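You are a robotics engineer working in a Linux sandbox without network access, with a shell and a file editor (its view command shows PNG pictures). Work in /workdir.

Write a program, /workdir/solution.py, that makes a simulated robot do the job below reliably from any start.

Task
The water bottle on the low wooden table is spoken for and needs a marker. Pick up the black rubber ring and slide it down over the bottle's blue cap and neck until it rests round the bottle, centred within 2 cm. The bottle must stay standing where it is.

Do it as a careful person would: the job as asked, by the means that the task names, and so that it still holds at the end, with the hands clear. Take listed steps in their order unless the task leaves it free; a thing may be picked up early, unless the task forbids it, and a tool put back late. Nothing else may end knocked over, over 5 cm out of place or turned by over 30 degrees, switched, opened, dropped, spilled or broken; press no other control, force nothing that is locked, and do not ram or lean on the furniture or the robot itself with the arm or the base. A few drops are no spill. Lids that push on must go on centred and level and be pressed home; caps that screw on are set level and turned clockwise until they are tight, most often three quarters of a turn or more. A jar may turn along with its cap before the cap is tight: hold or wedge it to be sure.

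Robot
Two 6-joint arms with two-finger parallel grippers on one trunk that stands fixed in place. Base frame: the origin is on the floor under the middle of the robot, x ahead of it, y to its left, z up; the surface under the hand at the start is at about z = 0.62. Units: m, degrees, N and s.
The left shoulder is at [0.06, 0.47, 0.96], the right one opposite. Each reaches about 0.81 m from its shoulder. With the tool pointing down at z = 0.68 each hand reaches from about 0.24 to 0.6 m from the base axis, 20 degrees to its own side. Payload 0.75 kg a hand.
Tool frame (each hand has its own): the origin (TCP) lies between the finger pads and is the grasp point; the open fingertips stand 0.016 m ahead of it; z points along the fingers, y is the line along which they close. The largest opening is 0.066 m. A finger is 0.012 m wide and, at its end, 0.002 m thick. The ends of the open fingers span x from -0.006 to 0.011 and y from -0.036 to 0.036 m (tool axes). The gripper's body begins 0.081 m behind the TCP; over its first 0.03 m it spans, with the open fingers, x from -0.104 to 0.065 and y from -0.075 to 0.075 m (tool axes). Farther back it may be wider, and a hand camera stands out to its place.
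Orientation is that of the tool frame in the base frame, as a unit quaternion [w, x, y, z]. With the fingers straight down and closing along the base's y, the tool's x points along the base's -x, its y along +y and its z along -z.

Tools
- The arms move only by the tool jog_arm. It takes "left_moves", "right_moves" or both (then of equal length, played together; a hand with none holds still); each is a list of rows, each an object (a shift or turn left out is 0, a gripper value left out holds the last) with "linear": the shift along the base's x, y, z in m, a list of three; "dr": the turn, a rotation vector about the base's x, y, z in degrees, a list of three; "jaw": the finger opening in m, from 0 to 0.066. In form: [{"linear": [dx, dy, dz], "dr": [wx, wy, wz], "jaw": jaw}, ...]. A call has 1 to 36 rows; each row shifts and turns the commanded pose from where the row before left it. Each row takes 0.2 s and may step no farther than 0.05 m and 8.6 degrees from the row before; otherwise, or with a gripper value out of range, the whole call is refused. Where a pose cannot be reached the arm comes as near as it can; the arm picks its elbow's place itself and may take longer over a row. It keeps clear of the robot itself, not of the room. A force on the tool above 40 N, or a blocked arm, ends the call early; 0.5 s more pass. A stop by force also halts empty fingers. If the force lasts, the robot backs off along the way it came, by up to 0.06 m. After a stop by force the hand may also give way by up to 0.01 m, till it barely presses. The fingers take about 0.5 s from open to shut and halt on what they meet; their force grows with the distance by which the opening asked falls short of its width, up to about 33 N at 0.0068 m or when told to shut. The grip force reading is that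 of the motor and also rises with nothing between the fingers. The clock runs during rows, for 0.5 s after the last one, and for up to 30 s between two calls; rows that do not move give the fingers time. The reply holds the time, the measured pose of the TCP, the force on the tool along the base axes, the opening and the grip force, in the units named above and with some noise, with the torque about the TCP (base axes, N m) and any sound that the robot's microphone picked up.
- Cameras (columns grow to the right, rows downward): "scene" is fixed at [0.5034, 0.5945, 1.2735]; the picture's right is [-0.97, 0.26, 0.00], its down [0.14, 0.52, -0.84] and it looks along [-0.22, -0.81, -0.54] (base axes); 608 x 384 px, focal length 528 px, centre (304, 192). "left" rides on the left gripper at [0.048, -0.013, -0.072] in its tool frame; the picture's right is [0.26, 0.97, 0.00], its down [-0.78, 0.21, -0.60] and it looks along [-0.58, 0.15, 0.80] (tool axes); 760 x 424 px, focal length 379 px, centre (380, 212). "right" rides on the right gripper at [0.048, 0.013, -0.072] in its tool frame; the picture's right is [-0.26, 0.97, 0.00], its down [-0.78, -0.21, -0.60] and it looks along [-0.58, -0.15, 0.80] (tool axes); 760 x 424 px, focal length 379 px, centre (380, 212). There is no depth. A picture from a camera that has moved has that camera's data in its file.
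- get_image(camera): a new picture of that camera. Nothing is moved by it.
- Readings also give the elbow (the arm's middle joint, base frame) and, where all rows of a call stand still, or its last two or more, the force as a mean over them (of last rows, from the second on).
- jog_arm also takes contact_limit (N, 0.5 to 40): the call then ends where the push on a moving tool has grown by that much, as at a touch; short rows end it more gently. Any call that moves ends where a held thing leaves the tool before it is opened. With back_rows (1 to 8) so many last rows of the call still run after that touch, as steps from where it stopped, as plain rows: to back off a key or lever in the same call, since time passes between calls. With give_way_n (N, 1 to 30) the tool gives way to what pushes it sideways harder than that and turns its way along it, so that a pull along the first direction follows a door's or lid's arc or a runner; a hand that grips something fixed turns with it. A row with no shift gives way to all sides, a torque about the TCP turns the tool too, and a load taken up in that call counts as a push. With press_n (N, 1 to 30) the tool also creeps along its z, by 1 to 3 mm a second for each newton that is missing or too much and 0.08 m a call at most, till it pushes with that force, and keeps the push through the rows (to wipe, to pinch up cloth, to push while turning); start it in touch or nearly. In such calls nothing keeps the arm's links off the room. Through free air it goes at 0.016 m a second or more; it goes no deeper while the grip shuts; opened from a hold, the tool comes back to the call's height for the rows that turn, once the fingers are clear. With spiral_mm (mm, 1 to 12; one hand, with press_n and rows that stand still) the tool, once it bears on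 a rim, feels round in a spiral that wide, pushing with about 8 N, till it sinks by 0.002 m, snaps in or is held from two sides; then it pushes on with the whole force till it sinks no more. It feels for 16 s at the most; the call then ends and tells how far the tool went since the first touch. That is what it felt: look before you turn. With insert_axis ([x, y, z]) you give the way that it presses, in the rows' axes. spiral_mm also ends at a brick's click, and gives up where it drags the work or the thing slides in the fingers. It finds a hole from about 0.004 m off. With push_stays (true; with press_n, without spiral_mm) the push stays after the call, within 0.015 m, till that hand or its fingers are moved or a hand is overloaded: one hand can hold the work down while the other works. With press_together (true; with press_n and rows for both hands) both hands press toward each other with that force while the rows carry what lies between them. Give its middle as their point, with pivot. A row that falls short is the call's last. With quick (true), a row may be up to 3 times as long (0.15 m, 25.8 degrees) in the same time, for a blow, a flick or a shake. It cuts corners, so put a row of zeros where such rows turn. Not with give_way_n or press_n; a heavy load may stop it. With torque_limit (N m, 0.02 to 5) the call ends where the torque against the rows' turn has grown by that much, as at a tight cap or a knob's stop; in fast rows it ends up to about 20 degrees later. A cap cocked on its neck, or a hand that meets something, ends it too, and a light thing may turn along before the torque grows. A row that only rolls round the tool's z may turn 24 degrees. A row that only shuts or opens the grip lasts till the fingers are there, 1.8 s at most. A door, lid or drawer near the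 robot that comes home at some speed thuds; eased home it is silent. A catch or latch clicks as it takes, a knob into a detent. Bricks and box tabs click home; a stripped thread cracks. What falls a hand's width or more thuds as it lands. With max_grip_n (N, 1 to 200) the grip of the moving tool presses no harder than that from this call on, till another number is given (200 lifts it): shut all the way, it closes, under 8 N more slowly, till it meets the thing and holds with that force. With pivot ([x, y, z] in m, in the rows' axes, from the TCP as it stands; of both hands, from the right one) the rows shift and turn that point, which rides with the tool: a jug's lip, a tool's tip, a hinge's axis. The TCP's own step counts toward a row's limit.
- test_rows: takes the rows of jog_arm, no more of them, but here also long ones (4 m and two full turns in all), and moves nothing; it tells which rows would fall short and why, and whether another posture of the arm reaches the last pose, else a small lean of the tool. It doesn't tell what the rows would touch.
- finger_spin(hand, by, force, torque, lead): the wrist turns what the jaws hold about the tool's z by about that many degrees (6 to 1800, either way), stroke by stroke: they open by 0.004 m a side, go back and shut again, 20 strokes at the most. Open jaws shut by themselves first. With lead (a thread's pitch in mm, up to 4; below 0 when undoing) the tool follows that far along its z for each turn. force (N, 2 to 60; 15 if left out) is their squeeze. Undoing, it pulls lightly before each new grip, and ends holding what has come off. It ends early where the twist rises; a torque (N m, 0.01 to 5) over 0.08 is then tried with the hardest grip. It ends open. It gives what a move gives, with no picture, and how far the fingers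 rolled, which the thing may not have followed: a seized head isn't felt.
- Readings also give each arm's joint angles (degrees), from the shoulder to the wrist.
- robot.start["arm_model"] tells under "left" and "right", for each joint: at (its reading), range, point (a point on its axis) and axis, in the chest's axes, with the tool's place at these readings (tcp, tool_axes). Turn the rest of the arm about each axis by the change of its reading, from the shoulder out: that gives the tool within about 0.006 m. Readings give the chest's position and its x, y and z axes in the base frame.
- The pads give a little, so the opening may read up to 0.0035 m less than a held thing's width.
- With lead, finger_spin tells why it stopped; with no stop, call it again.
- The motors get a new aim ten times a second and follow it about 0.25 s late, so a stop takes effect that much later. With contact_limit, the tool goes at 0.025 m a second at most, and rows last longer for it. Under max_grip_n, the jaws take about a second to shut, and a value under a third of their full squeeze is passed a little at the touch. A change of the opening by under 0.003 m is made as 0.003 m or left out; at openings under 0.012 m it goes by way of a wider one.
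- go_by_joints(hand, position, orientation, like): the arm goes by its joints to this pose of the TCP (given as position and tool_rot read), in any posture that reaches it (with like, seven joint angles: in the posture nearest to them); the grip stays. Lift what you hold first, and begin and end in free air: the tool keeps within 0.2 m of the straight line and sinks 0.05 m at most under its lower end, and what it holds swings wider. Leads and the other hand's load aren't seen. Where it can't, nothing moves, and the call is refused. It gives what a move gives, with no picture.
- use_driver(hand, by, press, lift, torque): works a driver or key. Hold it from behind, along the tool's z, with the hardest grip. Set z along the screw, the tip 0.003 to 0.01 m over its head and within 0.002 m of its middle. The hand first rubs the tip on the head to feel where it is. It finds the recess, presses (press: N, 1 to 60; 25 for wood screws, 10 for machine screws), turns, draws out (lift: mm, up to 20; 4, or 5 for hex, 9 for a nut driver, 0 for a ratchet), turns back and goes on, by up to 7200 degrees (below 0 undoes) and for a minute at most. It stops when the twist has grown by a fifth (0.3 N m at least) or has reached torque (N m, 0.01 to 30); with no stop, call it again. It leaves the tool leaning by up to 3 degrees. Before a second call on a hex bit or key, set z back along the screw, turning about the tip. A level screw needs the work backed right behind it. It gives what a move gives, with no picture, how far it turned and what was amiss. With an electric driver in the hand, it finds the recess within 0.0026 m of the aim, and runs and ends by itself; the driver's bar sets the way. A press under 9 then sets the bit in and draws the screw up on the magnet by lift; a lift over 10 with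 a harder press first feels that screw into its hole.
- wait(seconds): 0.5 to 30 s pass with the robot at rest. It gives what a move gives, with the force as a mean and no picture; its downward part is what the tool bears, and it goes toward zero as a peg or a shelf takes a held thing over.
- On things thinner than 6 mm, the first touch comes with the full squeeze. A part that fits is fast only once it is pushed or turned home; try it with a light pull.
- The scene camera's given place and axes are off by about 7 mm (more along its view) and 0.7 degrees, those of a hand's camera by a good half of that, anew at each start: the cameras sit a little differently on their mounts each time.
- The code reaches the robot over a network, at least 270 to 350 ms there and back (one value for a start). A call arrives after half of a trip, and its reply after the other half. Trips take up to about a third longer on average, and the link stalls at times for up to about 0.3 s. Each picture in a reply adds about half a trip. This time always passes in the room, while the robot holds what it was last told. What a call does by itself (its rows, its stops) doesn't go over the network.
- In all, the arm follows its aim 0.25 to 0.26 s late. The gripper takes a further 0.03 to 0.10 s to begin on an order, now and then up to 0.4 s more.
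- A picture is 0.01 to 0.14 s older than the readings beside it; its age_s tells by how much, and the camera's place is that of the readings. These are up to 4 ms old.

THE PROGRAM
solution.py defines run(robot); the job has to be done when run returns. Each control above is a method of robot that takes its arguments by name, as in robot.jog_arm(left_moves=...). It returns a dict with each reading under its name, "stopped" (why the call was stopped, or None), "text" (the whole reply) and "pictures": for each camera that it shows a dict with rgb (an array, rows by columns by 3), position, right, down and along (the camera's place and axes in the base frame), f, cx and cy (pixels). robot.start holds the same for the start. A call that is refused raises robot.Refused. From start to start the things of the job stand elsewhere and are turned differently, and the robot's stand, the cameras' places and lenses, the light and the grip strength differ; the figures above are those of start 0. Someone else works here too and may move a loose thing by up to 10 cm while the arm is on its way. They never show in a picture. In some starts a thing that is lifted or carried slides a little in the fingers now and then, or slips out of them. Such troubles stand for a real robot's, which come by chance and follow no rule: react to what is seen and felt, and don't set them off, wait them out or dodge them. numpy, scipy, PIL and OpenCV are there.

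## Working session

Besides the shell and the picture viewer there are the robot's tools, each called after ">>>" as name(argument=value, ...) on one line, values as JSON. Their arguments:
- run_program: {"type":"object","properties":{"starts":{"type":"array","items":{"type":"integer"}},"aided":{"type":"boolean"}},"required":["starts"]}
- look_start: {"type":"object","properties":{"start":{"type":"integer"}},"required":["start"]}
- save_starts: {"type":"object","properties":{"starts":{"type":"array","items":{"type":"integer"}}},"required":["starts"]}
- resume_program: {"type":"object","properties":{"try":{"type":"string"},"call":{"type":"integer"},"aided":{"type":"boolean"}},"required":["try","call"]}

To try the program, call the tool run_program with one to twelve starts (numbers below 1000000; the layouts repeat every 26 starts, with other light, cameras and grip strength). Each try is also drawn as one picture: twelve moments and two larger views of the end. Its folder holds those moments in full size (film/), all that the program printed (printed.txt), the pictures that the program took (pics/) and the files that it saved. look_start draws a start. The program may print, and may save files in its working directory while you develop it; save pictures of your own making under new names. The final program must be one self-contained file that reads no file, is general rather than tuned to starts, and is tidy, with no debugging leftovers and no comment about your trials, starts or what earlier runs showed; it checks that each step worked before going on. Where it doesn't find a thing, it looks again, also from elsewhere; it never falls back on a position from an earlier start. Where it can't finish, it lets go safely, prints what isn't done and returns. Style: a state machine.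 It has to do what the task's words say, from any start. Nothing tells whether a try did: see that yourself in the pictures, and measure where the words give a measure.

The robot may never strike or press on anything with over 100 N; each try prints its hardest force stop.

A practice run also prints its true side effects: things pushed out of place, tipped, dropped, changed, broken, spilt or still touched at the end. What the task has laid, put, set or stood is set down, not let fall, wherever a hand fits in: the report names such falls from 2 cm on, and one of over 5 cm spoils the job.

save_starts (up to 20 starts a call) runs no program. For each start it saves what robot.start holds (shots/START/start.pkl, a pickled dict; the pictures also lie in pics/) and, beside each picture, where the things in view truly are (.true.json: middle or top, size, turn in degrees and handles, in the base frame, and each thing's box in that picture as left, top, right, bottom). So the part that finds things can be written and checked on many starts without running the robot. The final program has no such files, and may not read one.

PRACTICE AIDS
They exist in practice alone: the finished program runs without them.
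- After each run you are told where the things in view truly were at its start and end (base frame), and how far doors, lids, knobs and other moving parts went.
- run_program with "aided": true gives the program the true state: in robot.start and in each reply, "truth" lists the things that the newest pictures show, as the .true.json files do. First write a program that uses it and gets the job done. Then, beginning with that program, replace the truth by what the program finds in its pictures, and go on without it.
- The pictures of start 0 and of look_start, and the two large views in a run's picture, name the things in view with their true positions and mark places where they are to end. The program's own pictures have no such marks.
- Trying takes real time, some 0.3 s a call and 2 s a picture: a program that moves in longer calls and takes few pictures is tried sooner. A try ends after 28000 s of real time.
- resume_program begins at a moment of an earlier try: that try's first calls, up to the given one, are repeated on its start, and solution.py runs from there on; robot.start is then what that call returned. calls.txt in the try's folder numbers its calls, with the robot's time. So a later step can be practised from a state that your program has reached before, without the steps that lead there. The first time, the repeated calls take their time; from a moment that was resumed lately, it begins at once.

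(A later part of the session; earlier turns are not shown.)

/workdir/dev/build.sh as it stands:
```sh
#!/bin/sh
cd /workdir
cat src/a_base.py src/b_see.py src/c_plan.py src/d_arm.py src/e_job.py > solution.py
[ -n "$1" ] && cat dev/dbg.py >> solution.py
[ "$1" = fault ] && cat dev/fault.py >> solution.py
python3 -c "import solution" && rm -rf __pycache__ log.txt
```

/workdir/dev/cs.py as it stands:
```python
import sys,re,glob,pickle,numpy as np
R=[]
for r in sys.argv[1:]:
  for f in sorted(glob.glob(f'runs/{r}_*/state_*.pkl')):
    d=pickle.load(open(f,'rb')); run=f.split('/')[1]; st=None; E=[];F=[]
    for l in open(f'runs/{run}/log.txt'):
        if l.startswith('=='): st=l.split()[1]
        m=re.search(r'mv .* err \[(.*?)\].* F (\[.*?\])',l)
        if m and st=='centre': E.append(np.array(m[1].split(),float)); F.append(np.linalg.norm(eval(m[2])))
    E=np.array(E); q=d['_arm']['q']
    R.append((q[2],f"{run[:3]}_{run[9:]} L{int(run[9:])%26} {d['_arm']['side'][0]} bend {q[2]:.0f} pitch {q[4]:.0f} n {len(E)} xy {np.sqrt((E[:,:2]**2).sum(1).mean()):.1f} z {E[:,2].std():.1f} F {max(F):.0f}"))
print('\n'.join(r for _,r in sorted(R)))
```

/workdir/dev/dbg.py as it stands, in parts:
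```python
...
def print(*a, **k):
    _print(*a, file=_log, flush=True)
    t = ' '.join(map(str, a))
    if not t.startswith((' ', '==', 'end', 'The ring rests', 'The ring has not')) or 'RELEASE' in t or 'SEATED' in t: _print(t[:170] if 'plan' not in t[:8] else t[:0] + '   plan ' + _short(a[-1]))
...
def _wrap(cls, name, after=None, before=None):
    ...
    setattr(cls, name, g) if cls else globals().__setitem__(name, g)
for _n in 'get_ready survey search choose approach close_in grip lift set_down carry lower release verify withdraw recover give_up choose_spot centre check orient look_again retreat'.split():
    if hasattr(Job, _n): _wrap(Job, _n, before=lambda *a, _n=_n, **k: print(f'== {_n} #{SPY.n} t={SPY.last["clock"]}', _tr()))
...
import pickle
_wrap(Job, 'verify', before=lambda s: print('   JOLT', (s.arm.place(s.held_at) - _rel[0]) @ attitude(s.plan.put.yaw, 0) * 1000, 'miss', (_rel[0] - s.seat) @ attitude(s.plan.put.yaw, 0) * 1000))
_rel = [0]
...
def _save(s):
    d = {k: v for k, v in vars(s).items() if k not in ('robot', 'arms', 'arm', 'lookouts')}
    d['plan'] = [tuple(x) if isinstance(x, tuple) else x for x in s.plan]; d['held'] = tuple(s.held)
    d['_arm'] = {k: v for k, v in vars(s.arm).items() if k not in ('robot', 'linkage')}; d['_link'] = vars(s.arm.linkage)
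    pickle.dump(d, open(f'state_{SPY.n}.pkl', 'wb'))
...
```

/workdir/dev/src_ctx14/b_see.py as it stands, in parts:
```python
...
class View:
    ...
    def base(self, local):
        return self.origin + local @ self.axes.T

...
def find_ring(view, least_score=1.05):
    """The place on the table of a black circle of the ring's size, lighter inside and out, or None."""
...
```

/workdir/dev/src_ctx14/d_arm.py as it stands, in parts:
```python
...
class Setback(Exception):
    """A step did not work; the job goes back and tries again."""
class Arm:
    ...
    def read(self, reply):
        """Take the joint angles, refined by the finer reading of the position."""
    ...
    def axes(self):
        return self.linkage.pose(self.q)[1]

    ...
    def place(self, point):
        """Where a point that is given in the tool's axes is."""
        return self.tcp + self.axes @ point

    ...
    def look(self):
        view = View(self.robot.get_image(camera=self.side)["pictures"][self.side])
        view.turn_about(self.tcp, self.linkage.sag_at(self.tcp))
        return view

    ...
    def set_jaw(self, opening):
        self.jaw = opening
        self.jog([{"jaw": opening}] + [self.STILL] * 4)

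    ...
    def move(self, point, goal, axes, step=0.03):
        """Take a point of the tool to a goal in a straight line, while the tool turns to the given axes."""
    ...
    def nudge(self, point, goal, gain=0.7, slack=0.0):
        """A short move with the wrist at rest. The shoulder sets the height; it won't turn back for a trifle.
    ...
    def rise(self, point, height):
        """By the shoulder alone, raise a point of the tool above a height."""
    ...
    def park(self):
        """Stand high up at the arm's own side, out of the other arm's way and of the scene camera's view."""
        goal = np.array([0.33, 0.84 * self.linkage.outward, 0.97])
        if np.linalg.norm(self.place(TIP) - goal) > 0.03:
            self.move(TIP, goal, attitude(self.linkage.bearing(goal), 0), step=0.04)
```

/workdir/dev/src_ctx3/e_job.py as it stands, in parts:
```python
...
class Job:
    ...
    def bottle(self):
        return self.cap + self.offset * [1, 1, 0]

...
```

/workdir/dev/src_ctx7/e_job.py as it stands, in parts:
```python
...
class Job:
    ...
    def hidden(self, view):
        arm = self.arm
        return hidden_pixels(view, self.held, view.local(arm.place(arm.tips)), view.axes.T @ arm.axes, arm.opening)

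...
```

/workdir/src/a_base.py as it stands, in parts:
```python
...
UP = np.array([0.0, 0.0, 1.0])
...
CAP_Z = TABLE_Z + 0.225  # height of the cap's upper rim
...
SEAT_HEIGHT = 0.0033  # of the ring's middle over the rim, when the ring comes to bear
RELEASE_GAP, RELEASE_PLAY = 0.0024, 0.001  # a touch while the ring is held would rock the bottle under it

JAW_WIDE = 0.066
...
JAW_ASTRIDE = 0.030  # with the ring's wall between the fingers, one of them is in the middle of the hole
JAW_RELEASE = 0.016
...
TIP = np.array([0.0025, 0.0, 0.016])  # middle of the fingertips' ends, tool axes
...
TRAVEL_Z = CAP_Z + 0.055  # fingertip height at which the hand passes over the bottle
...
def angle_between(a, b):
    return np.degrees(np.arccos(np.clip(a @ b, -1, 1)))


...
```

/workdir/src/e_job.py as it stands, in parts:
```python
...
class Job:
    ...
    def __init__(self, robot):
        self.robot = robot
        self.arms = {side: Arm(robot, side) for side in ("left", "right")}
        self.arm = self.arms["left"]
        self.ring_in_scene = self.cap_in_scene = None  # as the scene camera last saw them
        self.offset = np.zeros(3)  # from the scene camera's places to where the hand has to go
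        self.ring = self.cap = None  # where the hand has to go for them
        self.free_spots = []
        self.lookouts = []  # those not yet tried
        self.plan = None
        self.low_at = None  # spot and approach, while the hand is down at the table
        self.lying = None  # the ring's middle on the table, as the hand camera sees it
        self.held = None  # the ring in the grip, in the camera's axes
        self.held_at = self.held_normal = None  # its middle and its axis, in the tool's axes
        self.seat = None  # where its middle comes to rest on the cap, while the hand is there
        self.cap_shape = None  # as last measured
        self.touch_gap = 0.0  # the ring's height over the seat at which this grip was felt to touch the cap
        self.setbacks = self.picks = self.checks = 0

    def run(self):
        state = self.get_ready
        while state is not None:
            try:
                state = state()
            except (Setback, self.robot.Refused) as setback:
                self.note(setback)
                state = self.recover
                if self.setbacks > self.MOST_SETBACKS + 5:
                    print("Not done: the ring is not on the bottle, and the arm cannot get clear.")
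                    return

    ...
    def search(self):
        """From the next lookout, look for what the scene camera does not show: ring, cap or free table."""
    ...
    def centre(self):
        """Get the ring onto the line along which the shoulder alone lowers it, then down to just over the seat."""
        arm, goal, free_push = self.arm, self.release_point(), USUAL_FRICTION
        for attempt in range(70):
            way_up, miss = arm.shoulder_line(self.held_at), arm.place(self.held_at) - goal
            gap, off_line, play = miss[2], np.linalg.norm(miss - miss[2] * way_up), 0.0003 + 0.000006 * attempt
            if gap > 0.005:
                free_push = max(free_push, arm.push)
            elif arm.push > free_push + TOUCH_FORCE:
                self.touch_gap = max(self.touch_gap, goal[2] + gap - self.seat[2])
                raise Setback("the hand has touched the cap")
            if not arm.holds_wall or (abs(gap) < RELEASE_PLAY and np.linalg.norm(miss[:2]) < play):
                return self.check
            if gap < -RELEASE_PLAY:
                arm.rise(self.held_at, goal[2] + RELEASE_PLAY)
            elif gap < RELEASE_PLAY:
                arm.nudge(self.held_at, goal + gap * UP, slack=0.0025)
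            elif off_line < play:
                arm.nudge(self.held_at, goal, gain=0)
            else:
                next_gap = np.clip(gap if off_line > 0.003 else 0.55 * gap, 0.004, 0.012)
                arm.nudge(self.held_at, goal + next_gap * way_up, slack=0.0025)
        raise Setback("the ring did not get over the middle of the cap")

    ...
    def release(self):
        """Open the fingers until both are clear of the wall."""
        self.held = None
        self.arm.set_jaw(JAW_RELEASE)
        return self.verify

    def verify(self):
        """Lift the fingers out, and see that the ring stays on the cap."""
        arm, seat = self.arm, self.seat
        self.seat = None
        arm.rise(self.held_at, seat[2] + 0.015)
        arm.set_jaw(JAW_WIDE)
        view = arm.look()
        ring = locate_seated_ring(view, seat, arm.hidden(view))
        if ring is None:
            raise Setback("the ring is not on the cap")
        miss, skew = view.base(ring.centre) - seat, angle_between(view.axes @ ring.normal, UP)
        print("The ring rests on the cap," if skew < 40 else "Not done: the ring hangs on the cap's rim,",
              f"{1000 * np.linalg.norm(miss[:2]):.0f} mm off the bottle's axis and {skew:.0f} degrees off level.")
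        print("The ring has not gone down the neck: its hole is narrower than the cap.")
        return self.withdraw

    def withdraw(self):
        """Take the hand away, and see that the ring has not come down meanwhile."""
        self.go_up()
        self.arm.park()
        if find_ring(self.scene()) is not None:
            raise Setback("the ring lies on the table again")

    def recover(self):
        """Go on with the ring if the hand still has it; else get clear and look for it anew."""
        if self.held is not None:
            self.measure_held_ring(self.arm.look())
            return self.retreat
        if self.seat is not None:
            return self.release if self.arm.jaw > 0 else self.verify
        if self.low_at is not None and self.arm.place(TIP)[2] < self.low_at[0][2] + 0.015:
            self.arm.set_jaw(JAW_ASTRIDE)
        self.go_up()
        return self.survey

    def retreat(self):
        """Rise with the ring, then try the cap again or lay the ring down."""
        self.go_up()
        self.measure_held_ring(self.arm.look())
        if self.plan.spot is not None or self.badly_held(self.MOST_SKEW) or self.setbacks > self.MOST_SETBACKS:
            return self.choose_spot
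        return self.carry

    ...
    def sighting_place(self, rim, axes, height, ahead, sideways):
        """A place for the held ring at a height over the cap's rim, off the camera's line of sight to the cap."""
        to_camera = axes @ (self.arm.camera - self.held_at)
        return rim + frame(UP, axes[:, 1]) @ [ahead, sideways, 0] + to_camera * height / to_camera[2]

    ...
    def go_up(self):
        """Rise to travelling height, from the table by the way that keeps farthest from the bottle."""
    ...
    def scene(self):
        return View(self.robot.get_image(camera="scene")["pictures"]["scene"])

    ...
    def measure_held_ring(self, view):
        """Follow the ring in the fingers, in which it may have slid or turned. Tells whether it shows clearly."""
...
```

```bash
cd /workdir && cat > dev/ts.py <<'E'
import sys,re,glob,numpy as np
np.set_printoptions(precision=1,suppress=True,linewidth=200)
A=[];runs=0
for f in sorted(glob.glob('runs/1[34]*/log.txt')):
    T=open(f).read(); m=re.search(r'RELEASE miss \[([^]]*)\] checks \d+ protr (\S+)',T)
    if not m or 'JOLT' not in T: continue
    part=T[:m.start()]; part=part[part.rindex('== orient'):]; runs+=1
    segs=[re.split(r'== ',s)[0] for s in part.split('== centre')[1:]]
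    zr=float(re.findall(r' mv .*? to \[([^]]*)',part)[-1].split()[2]); z0=zr-float(m[1].split()[2])+max(float(m[2])-1.5,0)
    for s in segs:
        M=[(float(a.split()[2])-z0,float(b.split()[2])) for a,b in re.findall(r' mv .*? to \[([^]]*)\] err \[([^]]*)',s)]
        for (g0,_),(g1,e) in zip(M,M[1:]): A.append((g0,g1-e,g1,runs))
A=np.array(A); print(runs,len(A))
T=A[(A[:,2]<0.3)&(A[:,0]>=0.3)]; print(len(T),'touches in',len(set(T[:,3])),'runs'); print(T[np.argsort(T[:,0])].T)
for lo,hi in ((0.3,1.4),(1.4,2.4),(2.4,3.4),(3.4,5),(5,9)):
    S=A[(A[:,0]>=lo)&(A[:,0]<hi)]; print(lo,hi,len(S),(S[:,2]<0.3).sum())
E
python3 dev/ts.py; cat dev/fault.py | cut -c1-200
```

```text
53 2233
22 touches in 9 runs
[[ 2.1  2.4  3.6  3.8  4.   4.5  4.6  4.8  5.1  5.1  5.3  5.4  5.6  5.6  5.7  6.1  6.8  7.   7.4  7.6  7.9  9.8]
 [ 1.5  2.   2.3  2.3  2.2  1.   2.2  2.4  2.5  2.5  0.4  2.4  2.8  2.4  2.5  0.3  2.4  2.7  2.4  4.3  2.4  2.2]
 [-0.2  0.1  0.3  0.1  0.2 -0.1  0.2 -0.3 -0.2 -0.6 -0.1 -0.5  0.3 -0.1 -0.2 -1.6 -0.5  0.2  0.2  0.1 -0.1  0.2]
 [38.  17.  20.  17.  20.  11.  20.  52.  16.  16.  28.  16.  19.  16.  16.  28.  16.  27.  16.  28.  17.  20. ]]
0.3 1.4 82 0
1.4 2.4 278 1
2.4 3.4 336 1
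3.4 5 404 6
5 9 863 13

# ---- fault injection, aided practice only
_RINGS = {0: [0.362, 0.0], 1: [0.355, -0.058], 2: [0.339, 0.007], 3: [0.256, -0.238], 4: [0.312, 0.096], 5: [0.381, -0.137], 6: [0.474, 0.153], 7: [0.418, 0.02], 8: [0.347, -0.076], 9: [0.35, 0.002], 
_FAULT = {11: 'ring_early', 12: 'ring_late', 13: 'ring_closein', 14: 'cap_carry', 18: 'cap_lower', 19: 'cap_seat', 23: 'drop_lift', 2: 'drop_carry',
          6: 'ring_off', 7: 'drop_lower', 4: 'cap_early', 9: 'drop_carry'}
_F = {'name': None, 'on': True, 'n': 0}
_fr, _fcap = find_ring, find_cap
def _is_scene(v): return v.rgb.shape[1] == 608
def _away(p, q):
    d = unit((p - q) * LEVEL); return 0.08 * unit(d + np.array([d[1], -d[0], 0]))
def find_ring(view, **k):
    r = _fr(view, **k)
    if r is not None and _is_scene(view) and _F['on'] and _F['name'] in ('ring_early', 'ring_late'): r = r + _away(_F['ring'], _F['cap'])
    if r is not None and _is_scene(view) and _F['name'] == 'ring_off': r = r + [0.03, -0.06, 0]
    return r
def find_cap(view):
    r = _fcap(view)
    if r is not None and _is_scene(view) and _F['on'] and _F['name'] in ('cap_carry', 'cap_early'): r = r + np.array([-0.04, 0.075, 0])
    return r
def _fire(*names):
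    if _F['on'] and _F['name'] in names:
        _F['on'] = False; print('FAULT', _F['name']); return True
def _drop(s, w=0.016):
    SPY.jog_arm(**{s.arm.side + '_moves': [{'jaw': w}] + [Arm.STILL] * 3 + [{'jaw': 0.0}] + [Arm.STILL] * 3})
_wrap(Job, 'go_down', before=lambda s, *a: _fire('ring_early', 'cap_early'), after=lambda r, s, *a: _fire('ring_late'))
def _mlr(r, s, e, within):
    if within < 0.1 and _fire('ring_closein'): s.lying = s.lying + _away(_F['ring'], _F['cap']) / 2
_wrap(Job, 'measure_lying_ring', _mlr)
def _pp(r, s):
    if s.held is not None: _fire('cap_carry')
_wrap(Job, 'plan_put', _pp)
def _low(s):
    if _fire('cap_lower'): s.seat = s.seat + [-0.03, 0.06, 0]; s.cap = s.cap + [-0.03, 0.06, 0]
_wrap(Job, 'lower', before=_low)
def _cen(s):
    if _fire('cap_seat'): s.seat = s.seat + [-0.02, 0.03, 0]
_wrap(Job, 'centre', before=_cen)
def _mv(r, a, *x, **k):
    if JOB.held is None: return
    z = a.place(TIP)[2]
    if 0.66 < z < 0.72 and _fire('drop_lift'): _drop(JOB)
    if z > 0.88 and _fire('drop_carry'): _drop(JOB)
    if 0.66 < z < 0.72 and _fire('slide'): _drop(JOB, 0.0315)
    if JOB.seat is not None and _fire('drop_lower'): _drop(JOB)
_wrap(Arm, 'move', _mv)
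_run = run
def run(robot):
    T = {('ring' if 'ring' in t['name'] else t['name']): np.array(t['centre']) for t in robot.start['truth']}
    _F['ring'], _F['cap'] = T['ring'], T['water bottle']
    _F['name'] = _FAULT.get(min(_RINGS, key=lambda k: np.linalg.norm(T['ring'][:2] - _RINGS[k])))
    print('fault:', _F['name'])
    _run(robot)
```

```bash
cd /workdir && cat >> dev/ts.py <<'E'
print('descents: error = result - aim')
D=A[:,1]-A[:,0]; prev=np.r_[0,D[:-1]]; E=A[:,2]-A[:,1]
for name,sel in (('after down',prev<-0.9),('after rest',abs(prev)<0.9),('after up',prev>0.9)):
    for lo,hi in ((1,2),(2,3),(3,4.5),(4.5,8)):
        S=E[sel&(-D>=lo)&(-D<hi)&(A[:,1]<3.5)]
        if len(S)>3: print(name,lo,hi,len(S),f'mean {S.mean():.1f} sd {S.std():.1f} min {S.min():.1f} P(<-2) {(S<-2).mean():.2f} P(<-3) {(S<-3).mean():.2f}')
E
python3 dev/ts.py | tail -13
```

```text
descents: error = result - aim
after down 1 2 50 mean 0.3 sd 1.1 min -2.3 P(<-2) 0.08 P(<-3) 0.00
after down 2 3 21 mean 0.3 sd 1.4 min -2.4 P(<-2) 0.14 P(<-3) 0.00
after down 3 4.5 16 mean 0.1 sd 1.5 min -1.8 P(<-2) 0.00 P(<-3) 0.00
after down 4.5 8 20 mean 0.5 sd 1.9 min -2.2 P(<-2) 0.10 P(<-3) 0.00
after rest 1 2 36 mean 0.4 sd 1.0 min -2.1 P(<-2) 0.03 P(<-3) 0.00
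after rest 2 3 35 mean 0.3 sd 1.7 min -3.0 P(<-2) 0.11 P(<-3) 0.03
after rest 3 4.5 47 mean 0.5 sd 2.0 min -2.9 P(<-2) 0.11 P(<-3) 0.00
after rest 4.5 8 47 mean 1.4 sd 2.3 min -2.4 P(<-2) 0.04 P(<-3) 0.00
after up 1 2 9 mean 0.4 sd 1.3 min -2.3 P(<-2) 0.11 P(<-3) 0.00
after up 2 3 9 mean 0.7 sd 1.9 min -2.6 P(<-2) 0.22 P(<-3) 0.00
after up 3 4.5 10 mean 1.4 sd 1.9 min -1.9 P(<-2) 0.00 P(<-3) 0.00
after up 4.5 8 12 mean 2.9 sd 2.3 min -0.8 P(<-2) 0.00 P(<-3) 0.00
```

```bash
cd /workdir && rm -rf dev/src_145 && cp -r src dev/src_145 && python3 - <<'E'
def sub(p,*pairs):
    s=open(p).read()
    for a,b in pairs:
        assert s.count(a)==1,a; s=s.replace(a,b)
    open(p,'w').write(s)
sub('src/a_base.py',("RELEASE_GAP, RELEASE_PLAY = 0.0024, 0.001 ","RELEASE_GAP, RELEASE_PLAY = 0.0023, 0.0009 "))
s=open('src/e_job.py').read()
old=s[s.index("        self.arm.set_jaw(JAW_RELEASE)\n"):s.index("    def retreat(self):")]
new='''        self.arm.set_jaw(JAW_RELEASE)
        return self.lift_out

    def lift_out(self):
        """Lift the fingers out of the ring."""
        self.left_at, self.seat, self.resume = self.seat, None, self.verify
        self.arm.rise(self.held_at, self.left_at[2] + 0.015)
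        return self.verify

    def verify(self):
        """See that the ring stays on the cap, if need be from higher up and from either side."""
        arm, axes, seat, self.resume = self.arm, self.arm.axes, self.left_at, self.survey
        arm.set_jaw(JAW_WIDE)
        for sideways in (None, 0.0, 0.04, -0.04):
            if sideways is not None:
                arm.move(self.held_at, self.sighting_place(seat, axes, TRAVEL_Z - CAP_Z, 0.0, sideways), axes)
            view = arm.look()
            ring = locate_seated_ring(view, seat, arm.hidden(view))
            if ring is not None:
                miss, skew = view.base(ring.centre) - seat, angle_between(view.axes @ ring.normal, UP)
                print("The ring rests on the cap," if skew < 40 else "Not done: the ring hangs on the cap's rim,",
                      f"{1000 * np.linalg.norm(miss[:2]):.0f} mm off its axis and {skew:.0f} degrees off level.")
                print("The ring has not gone down the neck: its hole is narrower than the cap.")
                self.resume = self.withdraw
                return self.withdraw
        raise Setback("the ring is not on the cap")

    def withdraw(self):
        """Take the hand away, and see that the ring has not come down meanwhile."""
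        self.go_up()
        self.arm.park()
        if find_ring(self.scene()) is not None:
            self.resume = self.survey
            raise Setback("the ring lies on the table again")

    def recover(self):
        """Go on with the ring if the hand still has it; else get clear first."""
        if self.held is not None:
            self.measure_held_ring(self.arm.look())
            return self.retreat
        if self.seat is not None:
            return self.release if self.arm.jaw > 0 else self.lift_out
        if self.low_at is not None and self.arm.place(TIP)[2] < self.low_at[0][2] + 0.015:
            self.arm.set_jaw(JAW_ASTRIDE)
        self.go_up()
        return self.resume

'''
sub('src/e_job.py',(old,new),
("                arm.nudge(self.held_at, goal, gain=0)\n",
 "                arm.nudge(self.held_at, goal + min(gap - RELEASE_PLAY, RELEASE_PLAY) * UP, gain=0)  # it may overshoot\n"),
("        self.cap_shape = None  # as last measured\n",
 "        self.left_at = None  # the seat over which it has left the fingers\n        self.cap_shape = None  # as last measured\n"),
("        self.setbacks = self.picks = self.checks = 0\n",
 "        self.resume = self.survey  # the state after a setback, once the empty hand is clear\n        self.setbacks = self.picks = self.checks = 0\n"),
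('''                    print("Not done: the ring is not on the bottle, and the arm cannot get clear.")
''','''                    print("Not done: the arm cannot get clear.")
                    if self.resume != self.withdraw:
                        print("Not done: the ring has not been seen on the bottle.")
'''))
sub('dev/dbg.py',("look_again retreat'","look_again retreat lift_out'"),("_wrap(Job, 'verify', before=lambda s: print('   JOLT'","_wrap(Job, 'lift_out', before=lambda s: print('   JOLT'"))
E
cp dev/fault.py dev/fault_old.py; cat > dev/fault.py <<'E'

# ---- fault injection, aided practice only
_F = {'name': None, 'n': 0}
def _stop(name):
    def f(s, *a):
        if _F['name'] == name: _F['name'] = None; raise Setback('FAULT ' + name)
    return f
def _rise(s, *a):
    if JOB.resume == JOB.verify: _stop('rise')(s)
_wrap(Arm, 'rise', before=_rise)
_wrap(Job, 'withdraw', before=_stop('withdraw'))
_ls2 = locate_seated_ring
def locate_seated_ring(*a):
    r = _ls2(*a); _F['n'] += 1
    return None if _F['name'] in ('blind', 'off') and _F['n'] < 4 else r
def _off(s):
    if _F['name'] == 'off' and _F['n'] == 0:
        g = s.arm.place(s.held_at) + s.arm.axes[:, 1] * 0.005 * s.arm.linkage.outward
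        for _ in range(3): s.arm.nudge(s.held_at, g, slack=0.0025)
_wrap(Job, 'release', before=_off)
_run = run
def run(robot):
    T = {('ring' if 'ring' in t['name'] else t['name']): np.array(t['centre']) for t in robot.start['truth']}
    R = {0: [0.362, 0.0], 1: [0.355, -0.058], 2: [0.339, 0.007], 4: [0.312, 0.096], 6: [0.474, 0.153], 7: [0.418, 0.02], 8: [0.347, -0.076], 9: [0.35, 0.002], 13: [0.466, -0.159], 19: [0.439, -0.006], 20: [0.288, 0.015], 10: [0.446, -0.115]}
    _F['name'] = {0: 'withdraw', 1: 'blind', 2: 'rise', 4: 'blind', 7: 'off', 9: 'off', 19: 'blind', 13: 'rise'}.get(min(R, key=lambda k: np.linalg.norm(T['ring'][:2] - R[k])))
    print('fault:', _F['name'])
    _run(robot)
E
awk 'length>120{print FILENAME": "FNR}' src/*.py; sh dev/build.sh fault && echo built; python3 -c "print([(s,s%26) for s in (3042,3043,2030,3046,3049,3025,3035,3029,3036,3026)])"
```

```text
built
[(3042, 0), (3043, 1), (2030, 2), (3046, 4), (3049, 7), (3025, 9), (3035, 19), (3029, 13), (3036, 20), (3026, 10)]
```

>>> run_program(starts=[3042,3043,2030,3046,3049,3025,3035,3029,3036,3026], aided=true)

```text
start 3042: the program crashed; ended at 140 s after 88 calls; force stops 0; side effects: sealring is still touched; picture: runs/163_start3042/film.png
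truly, at the start (base frame, m): rubber sealing ring middle [0.362, 0.0, 0.623], turned 124.0 degrees; water bottle middle [0.513, 0.015, 0.733], turned -29.0 degrees; copper washer middle [0.4, -0.187, 0.622], turned 45.0 degrees
truly, at the end (base frame, m): rubber sealing ring middle [0.512, 0.015, 0.852], turned 117.0 degrees; water bottle middle [0.513, 0.015, 0.733], turned -29.0 degrees; copper washer middle [0.4, -0.187, 0.622], turned 45.0 degrees
fault: withdraw
Traceback (most recent call last):
  File "solution.py", line 1454, in run
    _run(robot)
    ~~~~^^^^^^^
  File "solution.py", line 1426, in run
    JOB = Job(SPY); JOB.run()
                    ~~~~~~~^^
  File "solution.py", line 843, in run
    state = state()
  File "solution.py", line 1370, in g
    r = f(*a, **k)
  File "solution.py", line 1369, in g
    if before: before(*a, **k)
               ~~~~~~^^^^^^^^^
  File "solution.py", line 1415, in <lambda>
    _wrap(Job, 'release', before=lambda s: s.held is not None and _save(s))
                                                                  ~~~~~^^^
  File "solution.py", line 1414, in _save
    pickle.dump(d, open(f'state_{SPY.n}.pkl', 'wb'))
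    ~~~~~~~~~~~^^^^^^^^^^^^^^^^^^^^^^^^^^^^^^^^^^^^^
_pickle.PicklingError: Can't pickle <class '<run_path>.Job'>: import of module '<run_path>' failed

start 3043: the program crashed; ended at 203 s after 148 calls; force stops 0; side effects: sealring is still touched; picture: runs/163_start3043/film.png
truly, at the start (base frame, m): rubber sealing ring middle [0.355, -0.058, 0.623], turned 73.0 degrees; water bottle middle [0.524, 0.057, 0.733], turned 72.0 degrees
truly, at the end (base frame, m): rubber sealing ring middle [0.524, 0.057, 0.852], turned 77.0 degrees; water bottle middle [0.524, 0.057, 0.733], turned 72.0 degrees
fault: blind
Traceback (most recent call last):
  File "solution.py", line 1454, in run
    _run(robot)
    ~~~~^^^^^^^
  File "solution.py", line 1426, in run
    JOB = Job(SPY); JOB.run()
                    ~~~~~~~^^
  File "solution.py", line 843, in run
    state = state()
  File "solution.py", line 1370, in g
    r = f(*a, **k)
  File "solution.py", line 1369, in g
    if before: before(*a, **k)
               ~~~~~~^^^^^^^^^
  File "solution.py", line 1415, in <lambda>
    _wrap(Job, 'release', before=lambda s: s.held is not None and _save(s))
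                                                                  ~~~~~^^^
  File "solution.py", line 1414, in _save
    pickle.dump(d, open(f'state_{SPY.n}.pkl', 'wb'))
    ~~~~~~~~~~~^^^^^^^^^^^^^^^^^^^^^^^^^^^^^^^^^^^^^
_pickle.PicklingError: Can't pickle <class '<run_path>.Job'>: import of module '<run_path>' failed

start 2030: the program crashed; ended at 274 s after 190 calls; force stops 0; side effects: sealring is still touched; picture: runs/163_start2030/film.png
truly, at the start (base frame, m): rubber sealing ring middle [0.339, 0.007, 0.623], turned 46.0 degrees; water bottle middle [0.361, -0.1, 0.733], turned 115.0 degrees; copper washer middle [0.52, 0.11, 0.622], turned -135.0 degrees
truly, at the end (base frame, m): rubber sealing ring middle [0.36, -0.101, 0.851], turned 73.0 degrees; water bottle middle [0.361, -0.1, 0.733], turned 115.0 degrees
fault: rise
Traceback (most recent call last):
  File "solution.py", line 1454, in run
    _run(robot)
    ~~~~^^^^^^^
  File "solution.py", line 1426, in run
    JOB = Job(SPY); JOB.run()
                    ~~~~~~~^^
  File "solution.py", line 843, in run
    state = state()
  File "solution.py", line 1370, in g
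    r = f(*a, **k)
  File "solution.py", line 1369, in g
    if before: before(*a, **k)
               ~~~~~~^^^^^^^^^
  File "solution.py", line 1415, in <lambda>
    _wrap(Job, 'release', before=lambda s: s.held is not None and _save(s))
                                                                  ~~~~~^^^
  File "solution.py", line 1414, in _save
    pickle.dump(d, open(f'state_{SPY.n}.pkl', 'wb'))
    ~~~~~~~~~~~^^^^^^^^^^^^^^^^^^^^^^^^^^^^^^^^^^^^^
_pickle.PicklingError: Can't pickle <class '<run_path>.Job'>: import of module '<run_path>' failed

start 3046: the program crashed; ended at 84 s after 53 calls; force stops 0; side effects: sealring is still touched; picture: runs/163_start3046/film.png
truly, at the start (base frame, m): rubber sealing ring middle [0.312, 0.096, 0.623], turned -128.0 degrees; water bottle middle [0.281, 0.175, 0.733], turned 70.0 degrees; copper washer middle [0.41, -0.077, 0.622], turned 90.0 degrees
truly, at the end (base frame, m): rubber sealing ring middle [0.28, 0.175, 0.853], turned -132.0 degrees; water bottle middle [0.281, 0.175, 0.733], turned 70.0 degrees
fault: blind
Traceback (most recent call last):
  File "solution.py", line 1454, in run
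    _run(robot)
    ~~~~^^^^^^^
  File "solution.py", line 1426, in run
    JOB = Job(SPY); JOB.run()
                    ~~~~~~~^^
  File "solution.py", line 843, in run
    state = state()
  File "solution.py", line 1370, in g
    r = f(*a, **k)
  File "solution.py", line 1369, in g
    if before: before(*a, **k)
               ~~~~~~^^^^^^^^^
  File "solution.py", line 1415, in <lambda>
    _wrap(Job, 'release', before=lambda s: s.held is not None and _save(s))
                                                                  ~~~~~^^^
  File "solution.py", line 1414, in _save
    pickle.dump(d, open(f'state_{SPY.n}.pkl', 'wb'))
    ~~~~~~~~~~~^^^^^^^^^^^^^^^^^^^^^^^^^^^^^^^^^^^^^
_pickle.PicklingError: Can't pickle <class '<run_path>.Job'>: import of module '<run_path>' failed

start 3049: the program crashed; ended at 119 s after 81 calls; force stops 0; side effects: sealring is still touched; picture: runs/163_start3049/film.png
truly, at the start (base frame, m): rubber sealing ring middle [0.418, 0.02, 0.623], turned -10.0 degrees; water bottle middle [0.319, 0.191, 0.733], turned -60.0 degrees
truly, at the end (base frame, m): rubber sealing ring middle [0.322, 0.194, 0.852], turned -35.0 degrees; water bottle middle [0.319, 0.191, 0.733], turned -60.0 degrees
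fault: off
Traceback (most recent call last):
  File "solution.py", line 1454, in run
    _run(robot)
    ~~~~^^^^^^^
  File "solution.py", line 1426, in run
    JOB = Job(SPY); JOB.run()
                    ~~~~~~~^^
  File "solution.py", line 843, in run
    state = state()
  File "solution.py", line 1370, in g
    r = f(*a, **k)
  File "solution.py", line 1369, in g
    if before: before(*a, **k)
               ~~~~~~^^^^^^^^^
  File "solution.py", line 1415, in <lambda>
    _wrap(Job, 'release', before=lambda s: s.held is not None and _save(s))
                                                                  ~~~~~^^^
  File "solution.py", line 1414, in _save
    pickle.dump(d, open(f'state_{SPY.n}.pkl', 'wb'))
    ~~~~~~~~~~~^^^^^^^^^^^^^^^^^^^^^^^^^^^^^^^^^^^^^
_pickle.PicklingError: Can't pickle <class '<run_path>.Job'>: import of module '<run_path>' failed

start 3025: the program crashed; ended at 116 s after 77 calls; force stops 0; side effects: sealring is still touched; picture: runs/163_start3025/film.png
truly, at the start (base frame, m): rubber sealing ring middle [0.35, 0.002, 0.623], turned 135.0 degrees; water bottle middle [0.4, 0.184, 0.733], turned -10.0 degrees; copper washer middle [0.332, -0.2, 0.622], turned 90.0 degrees
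truly, at the end (base frame, m): rubber sealing ring middle [0.404, 0.189, 0.85], turned 143.0 degrees; water bottle middle [0.4, 0.184, 0.733], turned -10.0 degrees
fault: off
Traceback (most recent call last):
  File "solution.py", line 1454, in run
    _run(robot)
    ~~~~^^^^^^^
  File "solution.py", line 1426, in run
    JOB = Job(SPY); JOB.run()
                    ~~~~~~~^^
  File "solution.py", line 843, in run
    state = state()
  File "solution.py", line 1370, in g
    r = f(*a, **k)
  File "solution.py", line 1369, in g
    if before: before(*a, **k)
               ~~~~~~^^^^^^^^^
  File "solution.py", line 1415, in <lambda>
    _wrap(Job, 'release', before=lambda s: s.held is not None and _save(s))
                                                                  ~~~~~^^^
  File "solution.py", line 1414, in _save
    pickle.dump(d, open(f'state_{SPY.n}.pkl', 'wb'))
    ~~~~~~~~~~~^^^^^^^^^^^^^^^^^^^^^^^^^^^^^^^^^^^^^
_pickle.PicklingError: Can't pickle <class '<run_path>.Job'>: import of module '<run_path>' failed

start 3035: the program crashed; ended at 252 s after 176 calls; force stops 0; side effects: sealring is still touched; picture: runs/163_start3035/film.png
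truly, at the start (base frame, m): rubber sealing ring middle [0.439, -0.006, 0.623], turned 52.0 degrees; water bottle middle [0.343, 0.124, 0.733], turned -100.0 degrees; copper washer middle [0.41, -0.255, 0.622], turned 90.0 degrees
truly, at the end (base frame, m): rubber sealing ring middle [0.343, 0.124, 0.853], turned 64.0 degrees; water bottle middle [0.343, 0.124, 0.733], turned -100.0 degrees; copper washer middle [0.41, -0.255, 0.622], turned 90.0 degrees
fault: blind
Setback: the plan does not suit the place where the ring truly lies.
Traceback (most recent call last):
  File "solution.py", line 1454, in run
    _run(robot)
    ~~~~^^^^^^^
  File "solution.py", line 1426, in run
    JOB = Job(SPY); JOB.run()
                    ~~~~~~~^^
  File "solution.py", line 843, in run
    state = state()
  File "solution.py", line 1370, in g
    r = f(*a, **k)
  File "solution.py", line 1369, in g
    if before: before(*a, **k)
               ~~~~~~^^^^^^^^^
  File "solution.py", line 1415, in <lambda>
    _wrap(Job, 'release', before=lambda s: s.held is not None and _save(s))
                                                                  ~~~~~^^^
  File "solution.py", line 1414, in _save
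    pickle.dump(d, open(f'state_{SPY.n}.pkl', 'wb'))
    ~~~~~~~~~~~^^^^^^^^^^^^^^^^^^^^^^^^^^^^^^^^^^^^^
_pickle.PicklingError: Can't pickle <class '<run_path>.Job'>: import of module '<run_path>' failed

start 3029: the program crashed; ended at 74 s after 47 calls; force stops 0; side effects: sealring is still touched; picture: runs/163_start3029/film.png
truly, at the start (base frame, m): rubber sealing ring middle [0.466, -0.159, 0.623], turned 102.0 degrees; water bottle middle [0.332, -0.001, 0.733], turned 84.0 degrees; copper washer middle [0.235, -0.235, 0.622], turned 45.0 degrees
truly, at the end (base frame, m): rubber sealing ring middle [0.333, -0.001, 0.851], turned 109.0 degrees; water bottle middle [0.332, -0.001, 0.733], turned 84.0 degrees; copper washer middle [0.235, -0.235, 0.622], turned 45.0 degrees
fault: rise
Traceback (most recent call last):
  File "solution.py", line 1454, in run
    _run(robot)
    ~~~~^^^^^^^
  File "solution.py", line 1426, in run
    JOB = Job(SPY); JOB.run()
                    ~~~~~~~^^
  File "solution.py", line 843, in run
    state = state()
  File "solution.py", line 1370, in g
    r = f(*a, **k)
  File "solution.py", line 1369, in g
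    if before: before(*a, **k)
               ~~~~~~^^^^^^^^^
  File "solution.py", line 1415, in <lambda>
    _wrap(Job, 'release', before=lambda s: s.held is not None and _save(s))
                                                                  ~~~~~^^^
  File "solution.py", line 1414, in _save
    pickle.dump(d, open(f'state_{SPY.n}.pkl', 'wb'))
    ~~~~~~~~~~~^^^^^^^^^^^^^^^^^^^^^^^^^^^^^^^^^^^^^
_pickle.PicklingError: Can't pickle <class '<run_path>.Job'>: import of module '<run_path>' failed

start 3036: the program crashed; ended at 204 s after 143 calls; force stops 0; side effects: sealring is still touched; picture: runs/163_start3036/film.png
truly, at the start (base frame, m): rubber sealing ring middle [0.288, 0.015, 0.623], turned -98.0 degrees; water bottle middle [0.499, 0.095, 0.733], turned 108.0 degrees; copper washer middle [0.374, -0.25, 0.622], turned 90.0 degrees
truly, at the end (base frame, m): rubber sealing ring middle [0.499, 0.095, 0.853], turned 3.0 degrees; water bottle middle [0.499, 0.095, 0.733], turned 108.0 degrees
fault: None
Traceback (most recent call last):
  File "solution.py", line 1454, in run
    _run(robot)
    ~~~~^^^^^^^
  File "solution.py", line 1426, in run
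    JOB = Job(SPY); JOB.run()
                    ~~~~~~~^^
  File "solution.py", line 843, in run
    state = state()
  File "solution.py", line 1370, in g
    r = f(*a, **k)
  File "solution.py", line 1369, in g
    if before: before(*a, **k)
               ~~~~~~^^^^^^^^^
  File "solution.py", line 1415, in <lambda>
    _wrap(Job, 'release', before=lambda s: s.held is not None and _save(s))
                                                                  ~~~~~^^^
  File "solution.py", line 1414, in _save
    pickle.dump(d, open(f'state_{SPY.n}.pkl', 'wb'))
    ~~~~~~~~~~~^^^^^^^^^^^^^^^^^^^^^^^^^^^^^^^^^^^^^
_pickle.PicklingError: Can't pickle <class '<run_path>.Job'>: import of module '<run_path>' failed

start 3026: the program crashed; ended at 185 s after 107 calls; force stops 0; side effects: sealring is still touched; picture: runs/163_start3026/film.png
truly, at the start (base frame, m): rubber sealing ring middle [0.446, -0.115, 0.623], turned 89.0 degrees; water bottle middle [0.498, 0.064, 0.733], turned 103.0 degrees
truly, at the end (base frame, m): rubber sealing ring middle [0.498, 0.064, 0.852], turned 153.0 degrees; water bottle middle [0.498, 0.064, 0.733], turned 103.0 degrees; copper washer middle [0.51, -0.188, 0.622], turned 90.0 degrees
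fault: None
Traceback (most recent call last):
  File "solution.py", line 1454, in run
    _run(robot)
    ~~~~^^^^^^^
  File "solution.py", line 1426, in run
    JOB = Job(SPY); JOB.run()
                    ~~~~~~~^^
  File "solution.py", line 843, in run
    state = state()
  File "solution.py", line 1370, in g
    r = f(*a, **k)
  File "solution.py", line 1369, in g
    if before: before(*a, **k)
               ~~~~~~^^^^^^^^^
  File "solution.py", line 1415, in <lambda>
    _wrap(Job, 'release', before=lambda s: s.held is not None and _save(s))
                                                                  ~~~~~^^^
  File "solution.py", line 1414, in _save
    pickle.dump(d, open(f'state_{SPY.n}.pkl', 'wb'))
    ~~~~~~~~~~~^^^^^^^^^^^^^^^^^^^^^^^^^^^^^^^^^^^^^
_pickle.PicklingError: Can't pickle <class '<run_path>.Job'>: import of module '<run_path>' failed
```

```bash
cd /workdir && sed -i "s/('robot', 'arms', 'arm', 'lookouts')/('robot', 'arms', 'arm', 'lookouts', 'resume')/" dev/dbg.py && sh dev/build.sh fault && echo built; python3 dev/cs.py 163 | cut -c1-120
```

```text
builtTraceback (most recent call last):
  File "/workdir/dev/cs.py", line 5, in <module>
    d=pickle.load(open(f,'rb')); run=f.split('/')[1]; st=None; E=[];F=[]
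EOFError: Ran out of input
```

>>> run_program(starts=[3029,3049], aided=true)

```text
start 3029: the program ran to its end; ended at 224 s after 147 calls; force stops 0; side effects: none; picture: runs/164_start3029/film.png
truly, at the start (base frame, m): rubber sealing ring middle [0.466, -0.159, 0.623], turned 102.0 degrees; water bottle middle [0.332, -0.001, 0.733], turned 84.0 degrees; copper washer middle [0.235, -0.235, 0.622], turned 45.0 degrees
truly, at the end (base frame, m): rubber sealing ring middle [0.332, -0.002, 0.849], turned 112.0 degrees; water bottle middle [0.332, -0.001, 0.733], turned 84.0 degrees
fault: rise
   RELEASE miss [ 0.18 -0.18  3.5 ] checks 3 protr 2.1 op 0.0065 # 141
Setback: FAULT rise.
   SEATED skew 2 [-0.03 -0.26  0.31] q 0.52  ring[0.332, -0.002, 0.849] t2 bot[0.332, -0.001] t0

start 3049: the program ran to its end; ended at 259 s after 163 calls; force stops 0; side effects: none; picture: runs/164_start3049/film.png
truly, at the start (base frame, m): rubber sealing ring middle [0.418, 0.02, 0.623], turned -10.0 degrees; water bottle middle [0.319, 0.191, 0.733], turned -60.0 degrees
truly, at the end (base frame, m): rubber sealing ring middle [0.329, 0.198, 0.841], turned -46.0 degrees; water bottle middle [0.319, 0.191, 0.733], turned -60.0 degrees; napkin middle [0.449, 0.9, 0.622], its own corners [[0.579, 0.839, 0.621], [0.577, 0.845, 0.622], [0.571, 0.841, 0.623], [0.569, 0.837, 0.624]], 26% lying open
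fault: off
   RELEASE miss [3.68 2.23 2.29] checks 8 protr 1.3 op 0.0058 # 124
   SEATED skew 64 [-1.75 11.39  8.48] q 0.62  ring[0.329, 0.198, 0.841] t64 bot[0.319, 0.191] t0
   SEATED skew 64 [-2.09 12.52  8.04] q 0.63  ring[0.329, 0.198, 0.841] t64 bot[0.319, 0.191] t0
   SEATED skew 64 [-2.61 13.38  9.71] q 0.81  ring[0.329, 0.198, 0.841] t64 bot[0.319, 0.191] t0
   SEATED None  ring[0.329, 0.198, 0.841] t64 bot[0.319, 0.191] t0
Setback: the ring is not on the cap.
The ring is nowhere to be seen on the table.
Not done: the ring is not on the bottle.
```

>>> run_program(starts=[3042,3043,2030,3046,3035,3036,3026,3045], aided=true)

```text
start 3042: the program ran to its end; ended at 411 s after 278 calls; force stops 0; side effects: none; picture: runs/165_start3042/film.png
truly, at the start (base frame, m): rubber sealing ring middle [0.362, 0.0, 0.623], turned 124.0 degrees; water bottle middle [0.513, 0.015, 0.733], turned -29.0 degrees; copper washer middle [0.4, -0.187, 0.622], turned 45.0 degrees
truly, at the end (base frame, m): rubber sealing ring middle [0.513, 0.014, 0.849], turned 119.0 degrees; water bottle middle [0.513, 0.015, 0.733], turned -29.0 degrees
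fault: withdraw
   RELEASE miss [ 0.13 -0.44  2.13] checks 7 protr 1.5 op 0.0057 # 271
   SEATED skew 2 [-0.62 -0.41 -0.24] q 0.78  ring[0.513, 0.014, 0.849] t2 bot[0.513, 0.015] t0
Setback: FAULT withdraw.

start 3043: the program ran to its end; ended at 178 s after 120 calls; force stops 0; side effects: none; picture: runs/165_start3043/film.png
truly, at the start (base frame, m): rubber sealing ring middle [0.355, -0.058, 0.623], turned 73.0 degrees; water bottle middle [0.524, 0.057, 0.733], turned 72.0 degrees
truly, at the end (base frame, m): rubber sealing ring middle [0.524, 0.057, 0.849], turned 76.0 degrees; water bottle middle [0.524, 0.057, 0.733], turned 72.0 degrees; napkin middle [0.549, 0.8, 0.622], its own corners [[0.679, 0.74, 0.621], [0.677, 0.746, 0.622], [0.671, 0.741, 0.623], [0.668, 0.737, 0.624]], 26% lying open
fault: blind
   RELEASE miss [-0.23 -0.07  3.19] checks 4 protr 1.8 op 0.0054 # 108
   SEATED skew 2 [ 0.28 -0.82 -0.32] q 0.95  ring[0.524, 0.057, 0.849] t2 bot[0.524, 0.057] t0
   SEATED skew 2 [-0.32 -1.04 -0.19] q 0.76  ring[0.524, 0.057, 0.849] t2 bot[0.524, 0.057] t0
   SEATED skew 2 [-1.35 -0.83  1.09] q 0.51  ring[0.524, 0.057, 0.849] t2 bot[0.524, 0.057] t0
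   SEATED skew 2 [-2.03 -1.07  1.37] q 0.88  ring[0.524, 0.057, 0.849] t2 bot[0.524, 0.057] t0

start 2030: the program ran to its end; ended at 300 s after 199 calls; force stops 0; side effects: none; picture: runs/165_start2030/film.png
truly, at the start (base frame, m): rubber sealing ring middle [0.339, 0.007, 0.623], turned 46.0 degrees; water bottle middle [0.361, -0.1, 0.733], turned 115.0 degrees; copper washer middle [0.52, 0.11, 0.622], turned -135.0 degrees
truly, at the end (base frame, m): rubber sealing ring middle [0.361, -0.101, 0.849], turned 73.0 degrees; water bottle middle [0.361, -0.1, 0.733], turned 115.0 degrees
fault: rise
   RELEASE miss [-0.07  0.18  2.84] checks 5 protr 2.0 op 0.005 # 192
Setback: FAULT rise.
   SEATED skew 3 [ 0.99 -0.97 -0.77] q 0.75  ring[0.361, -0.101, 0.849] t3 bot[0.361, -0.1] t0

start 3046: the program ran to its end; ended at 109 s after 64 calls; force stops 0; side effects: none; picture: runs/165_start3046/film.png
truly, at the start (base frame, m): rubber sealing ring middle [0.312, 0.096, 0.623], turned -128.0 degrees; water bottle middle [0.281, 0.175, 0.733], turned 70.0 degrees; copper washer middle [0.41, -0.077, 0.622], turned 90.0 degrees
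truly, at the end (base frame, m): rubber sealing ring middle [0.279, 0.177, 0.847], turned -137.0 degrees; water bottle middle [0.281, 0.175, 0.733], turned 70.0 degrees; napkin middle [0.349, 0.85, 0.622], its own corners [[0.479, 0.789, 0.621], [0.477, 0.795, 0.622], [0.471, 0.791, 0.623], [0.469, 0.787, 0.624]], 26% lying open
fault: blind
   RELEASE miss [0.21 0.06 3.49] checks 2 protr 2.0 op 0.006 # 52
   SEATED skew 18 [ 1.65 -0.13  1.64] q 0.70  ring[0.279, 0.177, 0.847] t24 bot[0.281, 0.175] t0
   SEATED skew 14 [ 1.61 -0.25  1.93] q 0.74  ring[0.279, 0.177, 0.847] t24 bot[0.281, 0.175] t0
   SEATED skew 23 [ 1.81 -1.9   4.92] q 0.76  ring[0.279, 0.177, 0.847] t24 bot[0.281, 0.175] t0
   SEATED skew 18 [1.38 0.72 6.39] q 0.79  ring[0.279, 0.177, 0.847] t24 bot[0.281, 0.175] t0

start 3035: the program ran to its end; ended at 163 s after 97 calls; force stops 0; side effects: none; picture: runs/165_start3035/film.png
truly, at the start (base frame, m): rubber sealing ring middle [0.439, -0.006, 0.623], turned 52.0 degrees; water bottle middle [0.343, 0.124, 0.733], turned -100.0 degrees; copper washer middle [0.41, -0.255, 0.622], turned 90.0 degrees
truly, at the end (base frame, m): rubber sealing ring middle [0.342, 0.124, 0.849], turned 58.0 degrees; water bottle middle [0.343, 0.124, 0.733], turned -101.0 degrees
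fault: blind
Setback: the plan does not suit the place where the ring truly lies.
   RELEASE miss [-0.28 -0.05  3.83] checks 1 protr 0.9 op 0.0055 # 83
   SEATED skew 1 [-0.06 -0.58 -1.15] q 0.78  ring[0.342, 0.124, 0.849] t2 bot[0.343, 0.124] t0
   SEATED skew 0 [ 0.47 -0.98 -1.14] q 0.72  ring[0.342, 0.124, 0.849] t2 bot[0.343, 0.124] t0
   SEATED skew 1 [ 0.01 -1.73 -1.53] q 0.69  ring[0.342, 0.124, 0.849] t2 bot[0.343, 0.124] t0
   SEATED skew 1 [ 0.6  -1.29 -1.77] q 0.84  ring[0.342, 0.124, 0.849] t2 bot[0.343, 0.124] t0

start 3036: the program ran to its end; ended at 228 s after 151 calls; force stops 0; side effects: none; picture: runs/165_start3036/film.png
truly, at the start (base frame, m): rubber sealing ring middle [0.288, 0.015, 0.623], turned -98.0 degrees; water bottle middle [0.499, 0.095, 0.733], turned 108.0 degrees; copper washer middle [0.374, -0.25, 0.622], turned 90.0 degrees
truly, at the end (base frame, m): rubber sealing ring middle [0.499, 0.095, 0.849], turned 2.0 degrees; water bottle middle [0.499, 0.095, 0.733], turned 108.0 degrees; napkin middle [0.449, 0.85, 0.622], its own corners [[0.579, 0.79, 0.621], [0.577, 0.796, 0.622], [0.571, 0.791, 0.623], [0.568, 0.787, 0.624]], 26% lying open
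fault: None
   RELEASE miss [-0.14  0.17  3.79] checks 3 protr 2.1 op 0.0062 # 144
   SEATED skew 2 [ 0.02  0.3  -0.29] q 0.89  ring[0.499, 0.095, 0.849] t1 bot[0.499, 0.095] t0

start 3026: the program ran to its end; ended at 214 s after 124 calls; force stops 0; side effects: none; picture: runs/165_start3026/film.png
truly, at the start (base frame, m): rubber sealing ring middle [0.446, -0.115, 0.623], turned 89.0 degrees; water bottle middle [0.498, 0.064, 0.733], turned 103.0 degrees
truly, at the end (base frame, m): rubber sealing ring middle [0.497, 0.065, 0.849], turned 113.0 degrees; water bottle middle [0.498, 0.064, 0.733], turned 103.0 degrees
fault: None
   RELEASE miss [-0.06 -0.04  2.03] checks 2 protr 1.8 op 0.0058 # 117
   SEATED skew 5 [0.53 0.73 0.98] q 0.79  ring[0.497, 0.065, 0.849] t5 bot[0.498, 0.064] t0

start 3045: the program ran to its end; ended at 179 s after 102 calls; force stops 0; side effects: none; picture: runs/165_start3045/film.png
truly, at the start (base frame, m): rubber sealing ring middle [0.256, -0.238, 0.623], turned -103.0 degrees; water bottle middle [0.446, 0.127, 0.733], turned 46.0 degrees; copper washer middle [0.349, -0.3, 0.622], turned 90.0 degrees
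truly, at the end (base frame, m): rubber sealing ring middle [0.444, 0.128, 0.848], turned -146.0 degrees; water bottle middle [0.446, 0.127, 0.733], turned 46.0 degrees
fault: None
   RELEASE miss [-0.1  -0.08  2.91] checks 1 protr 1.3 op 0.0059 # 95
   SEATED skew 12 [0.72 1.34 1.56] q 0.75  ring[0.444, 0.128, 0.848] t17 bot[0.446, 0.127] t0
```

```bash
cd /workdir; sed -i "s#glob.glob('runs/1\[34\]\*/log.txt')#glob.glob(f'runs/{sys.argv[1]}*/log.txt')#" dev/ts.py && python3 dev/ts.py '16[45]' | head -12; python3 dev/cs.py 164 165 | cut -c1-120
```

```text
10 700
2 touches in 2 runs
[[2.  2.9]
 [1.1 2.9]
 [0.2 0.2]
 [1.  7. ]]
0.3 1.4 30 0
1.4 2.4 46 1
2.4 3.4 59 1
3.4 5 185 0
5 9 304 0
descents: error = result - aim
165_3042 L0 l bend 41 pitch 57 n 202 xy 1.0 z 2.4 F 34
165_3036 L20 l bend 46 pitch 71 n 96 xy 1.1 z 2.1 F 27
164_3029 L13 r bend 46 pitch 78 n 96 xy 0.9 z 1.8 F 28
165_2030 L2 l bend 46 pitch 53 n 135 xy 1.1 z 1.3 F 31
165_3045 L3 l bend 49 pitch 89 n 20 xy 0.8 z 1.1 F 20
165_3043 L1 l bend 52 pitch 49 n 61 xy 0.9 z 1.9 F 26
165_3035 L19 r bend 54 pitch 41 n 30 xy 1.0 z 2.1 F 24
165_3026 L10 l bend 67 pitch 38 n 28 xy 1.0 z 0.7 F 21
165_3046 L4 l bend 79 pitch 86 n 11 xy 0.9 z 1.0 F 19
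164_3049 L7 l bend 114 pitch 29 n 57 xy 0.9 z 0.7 F 13
```

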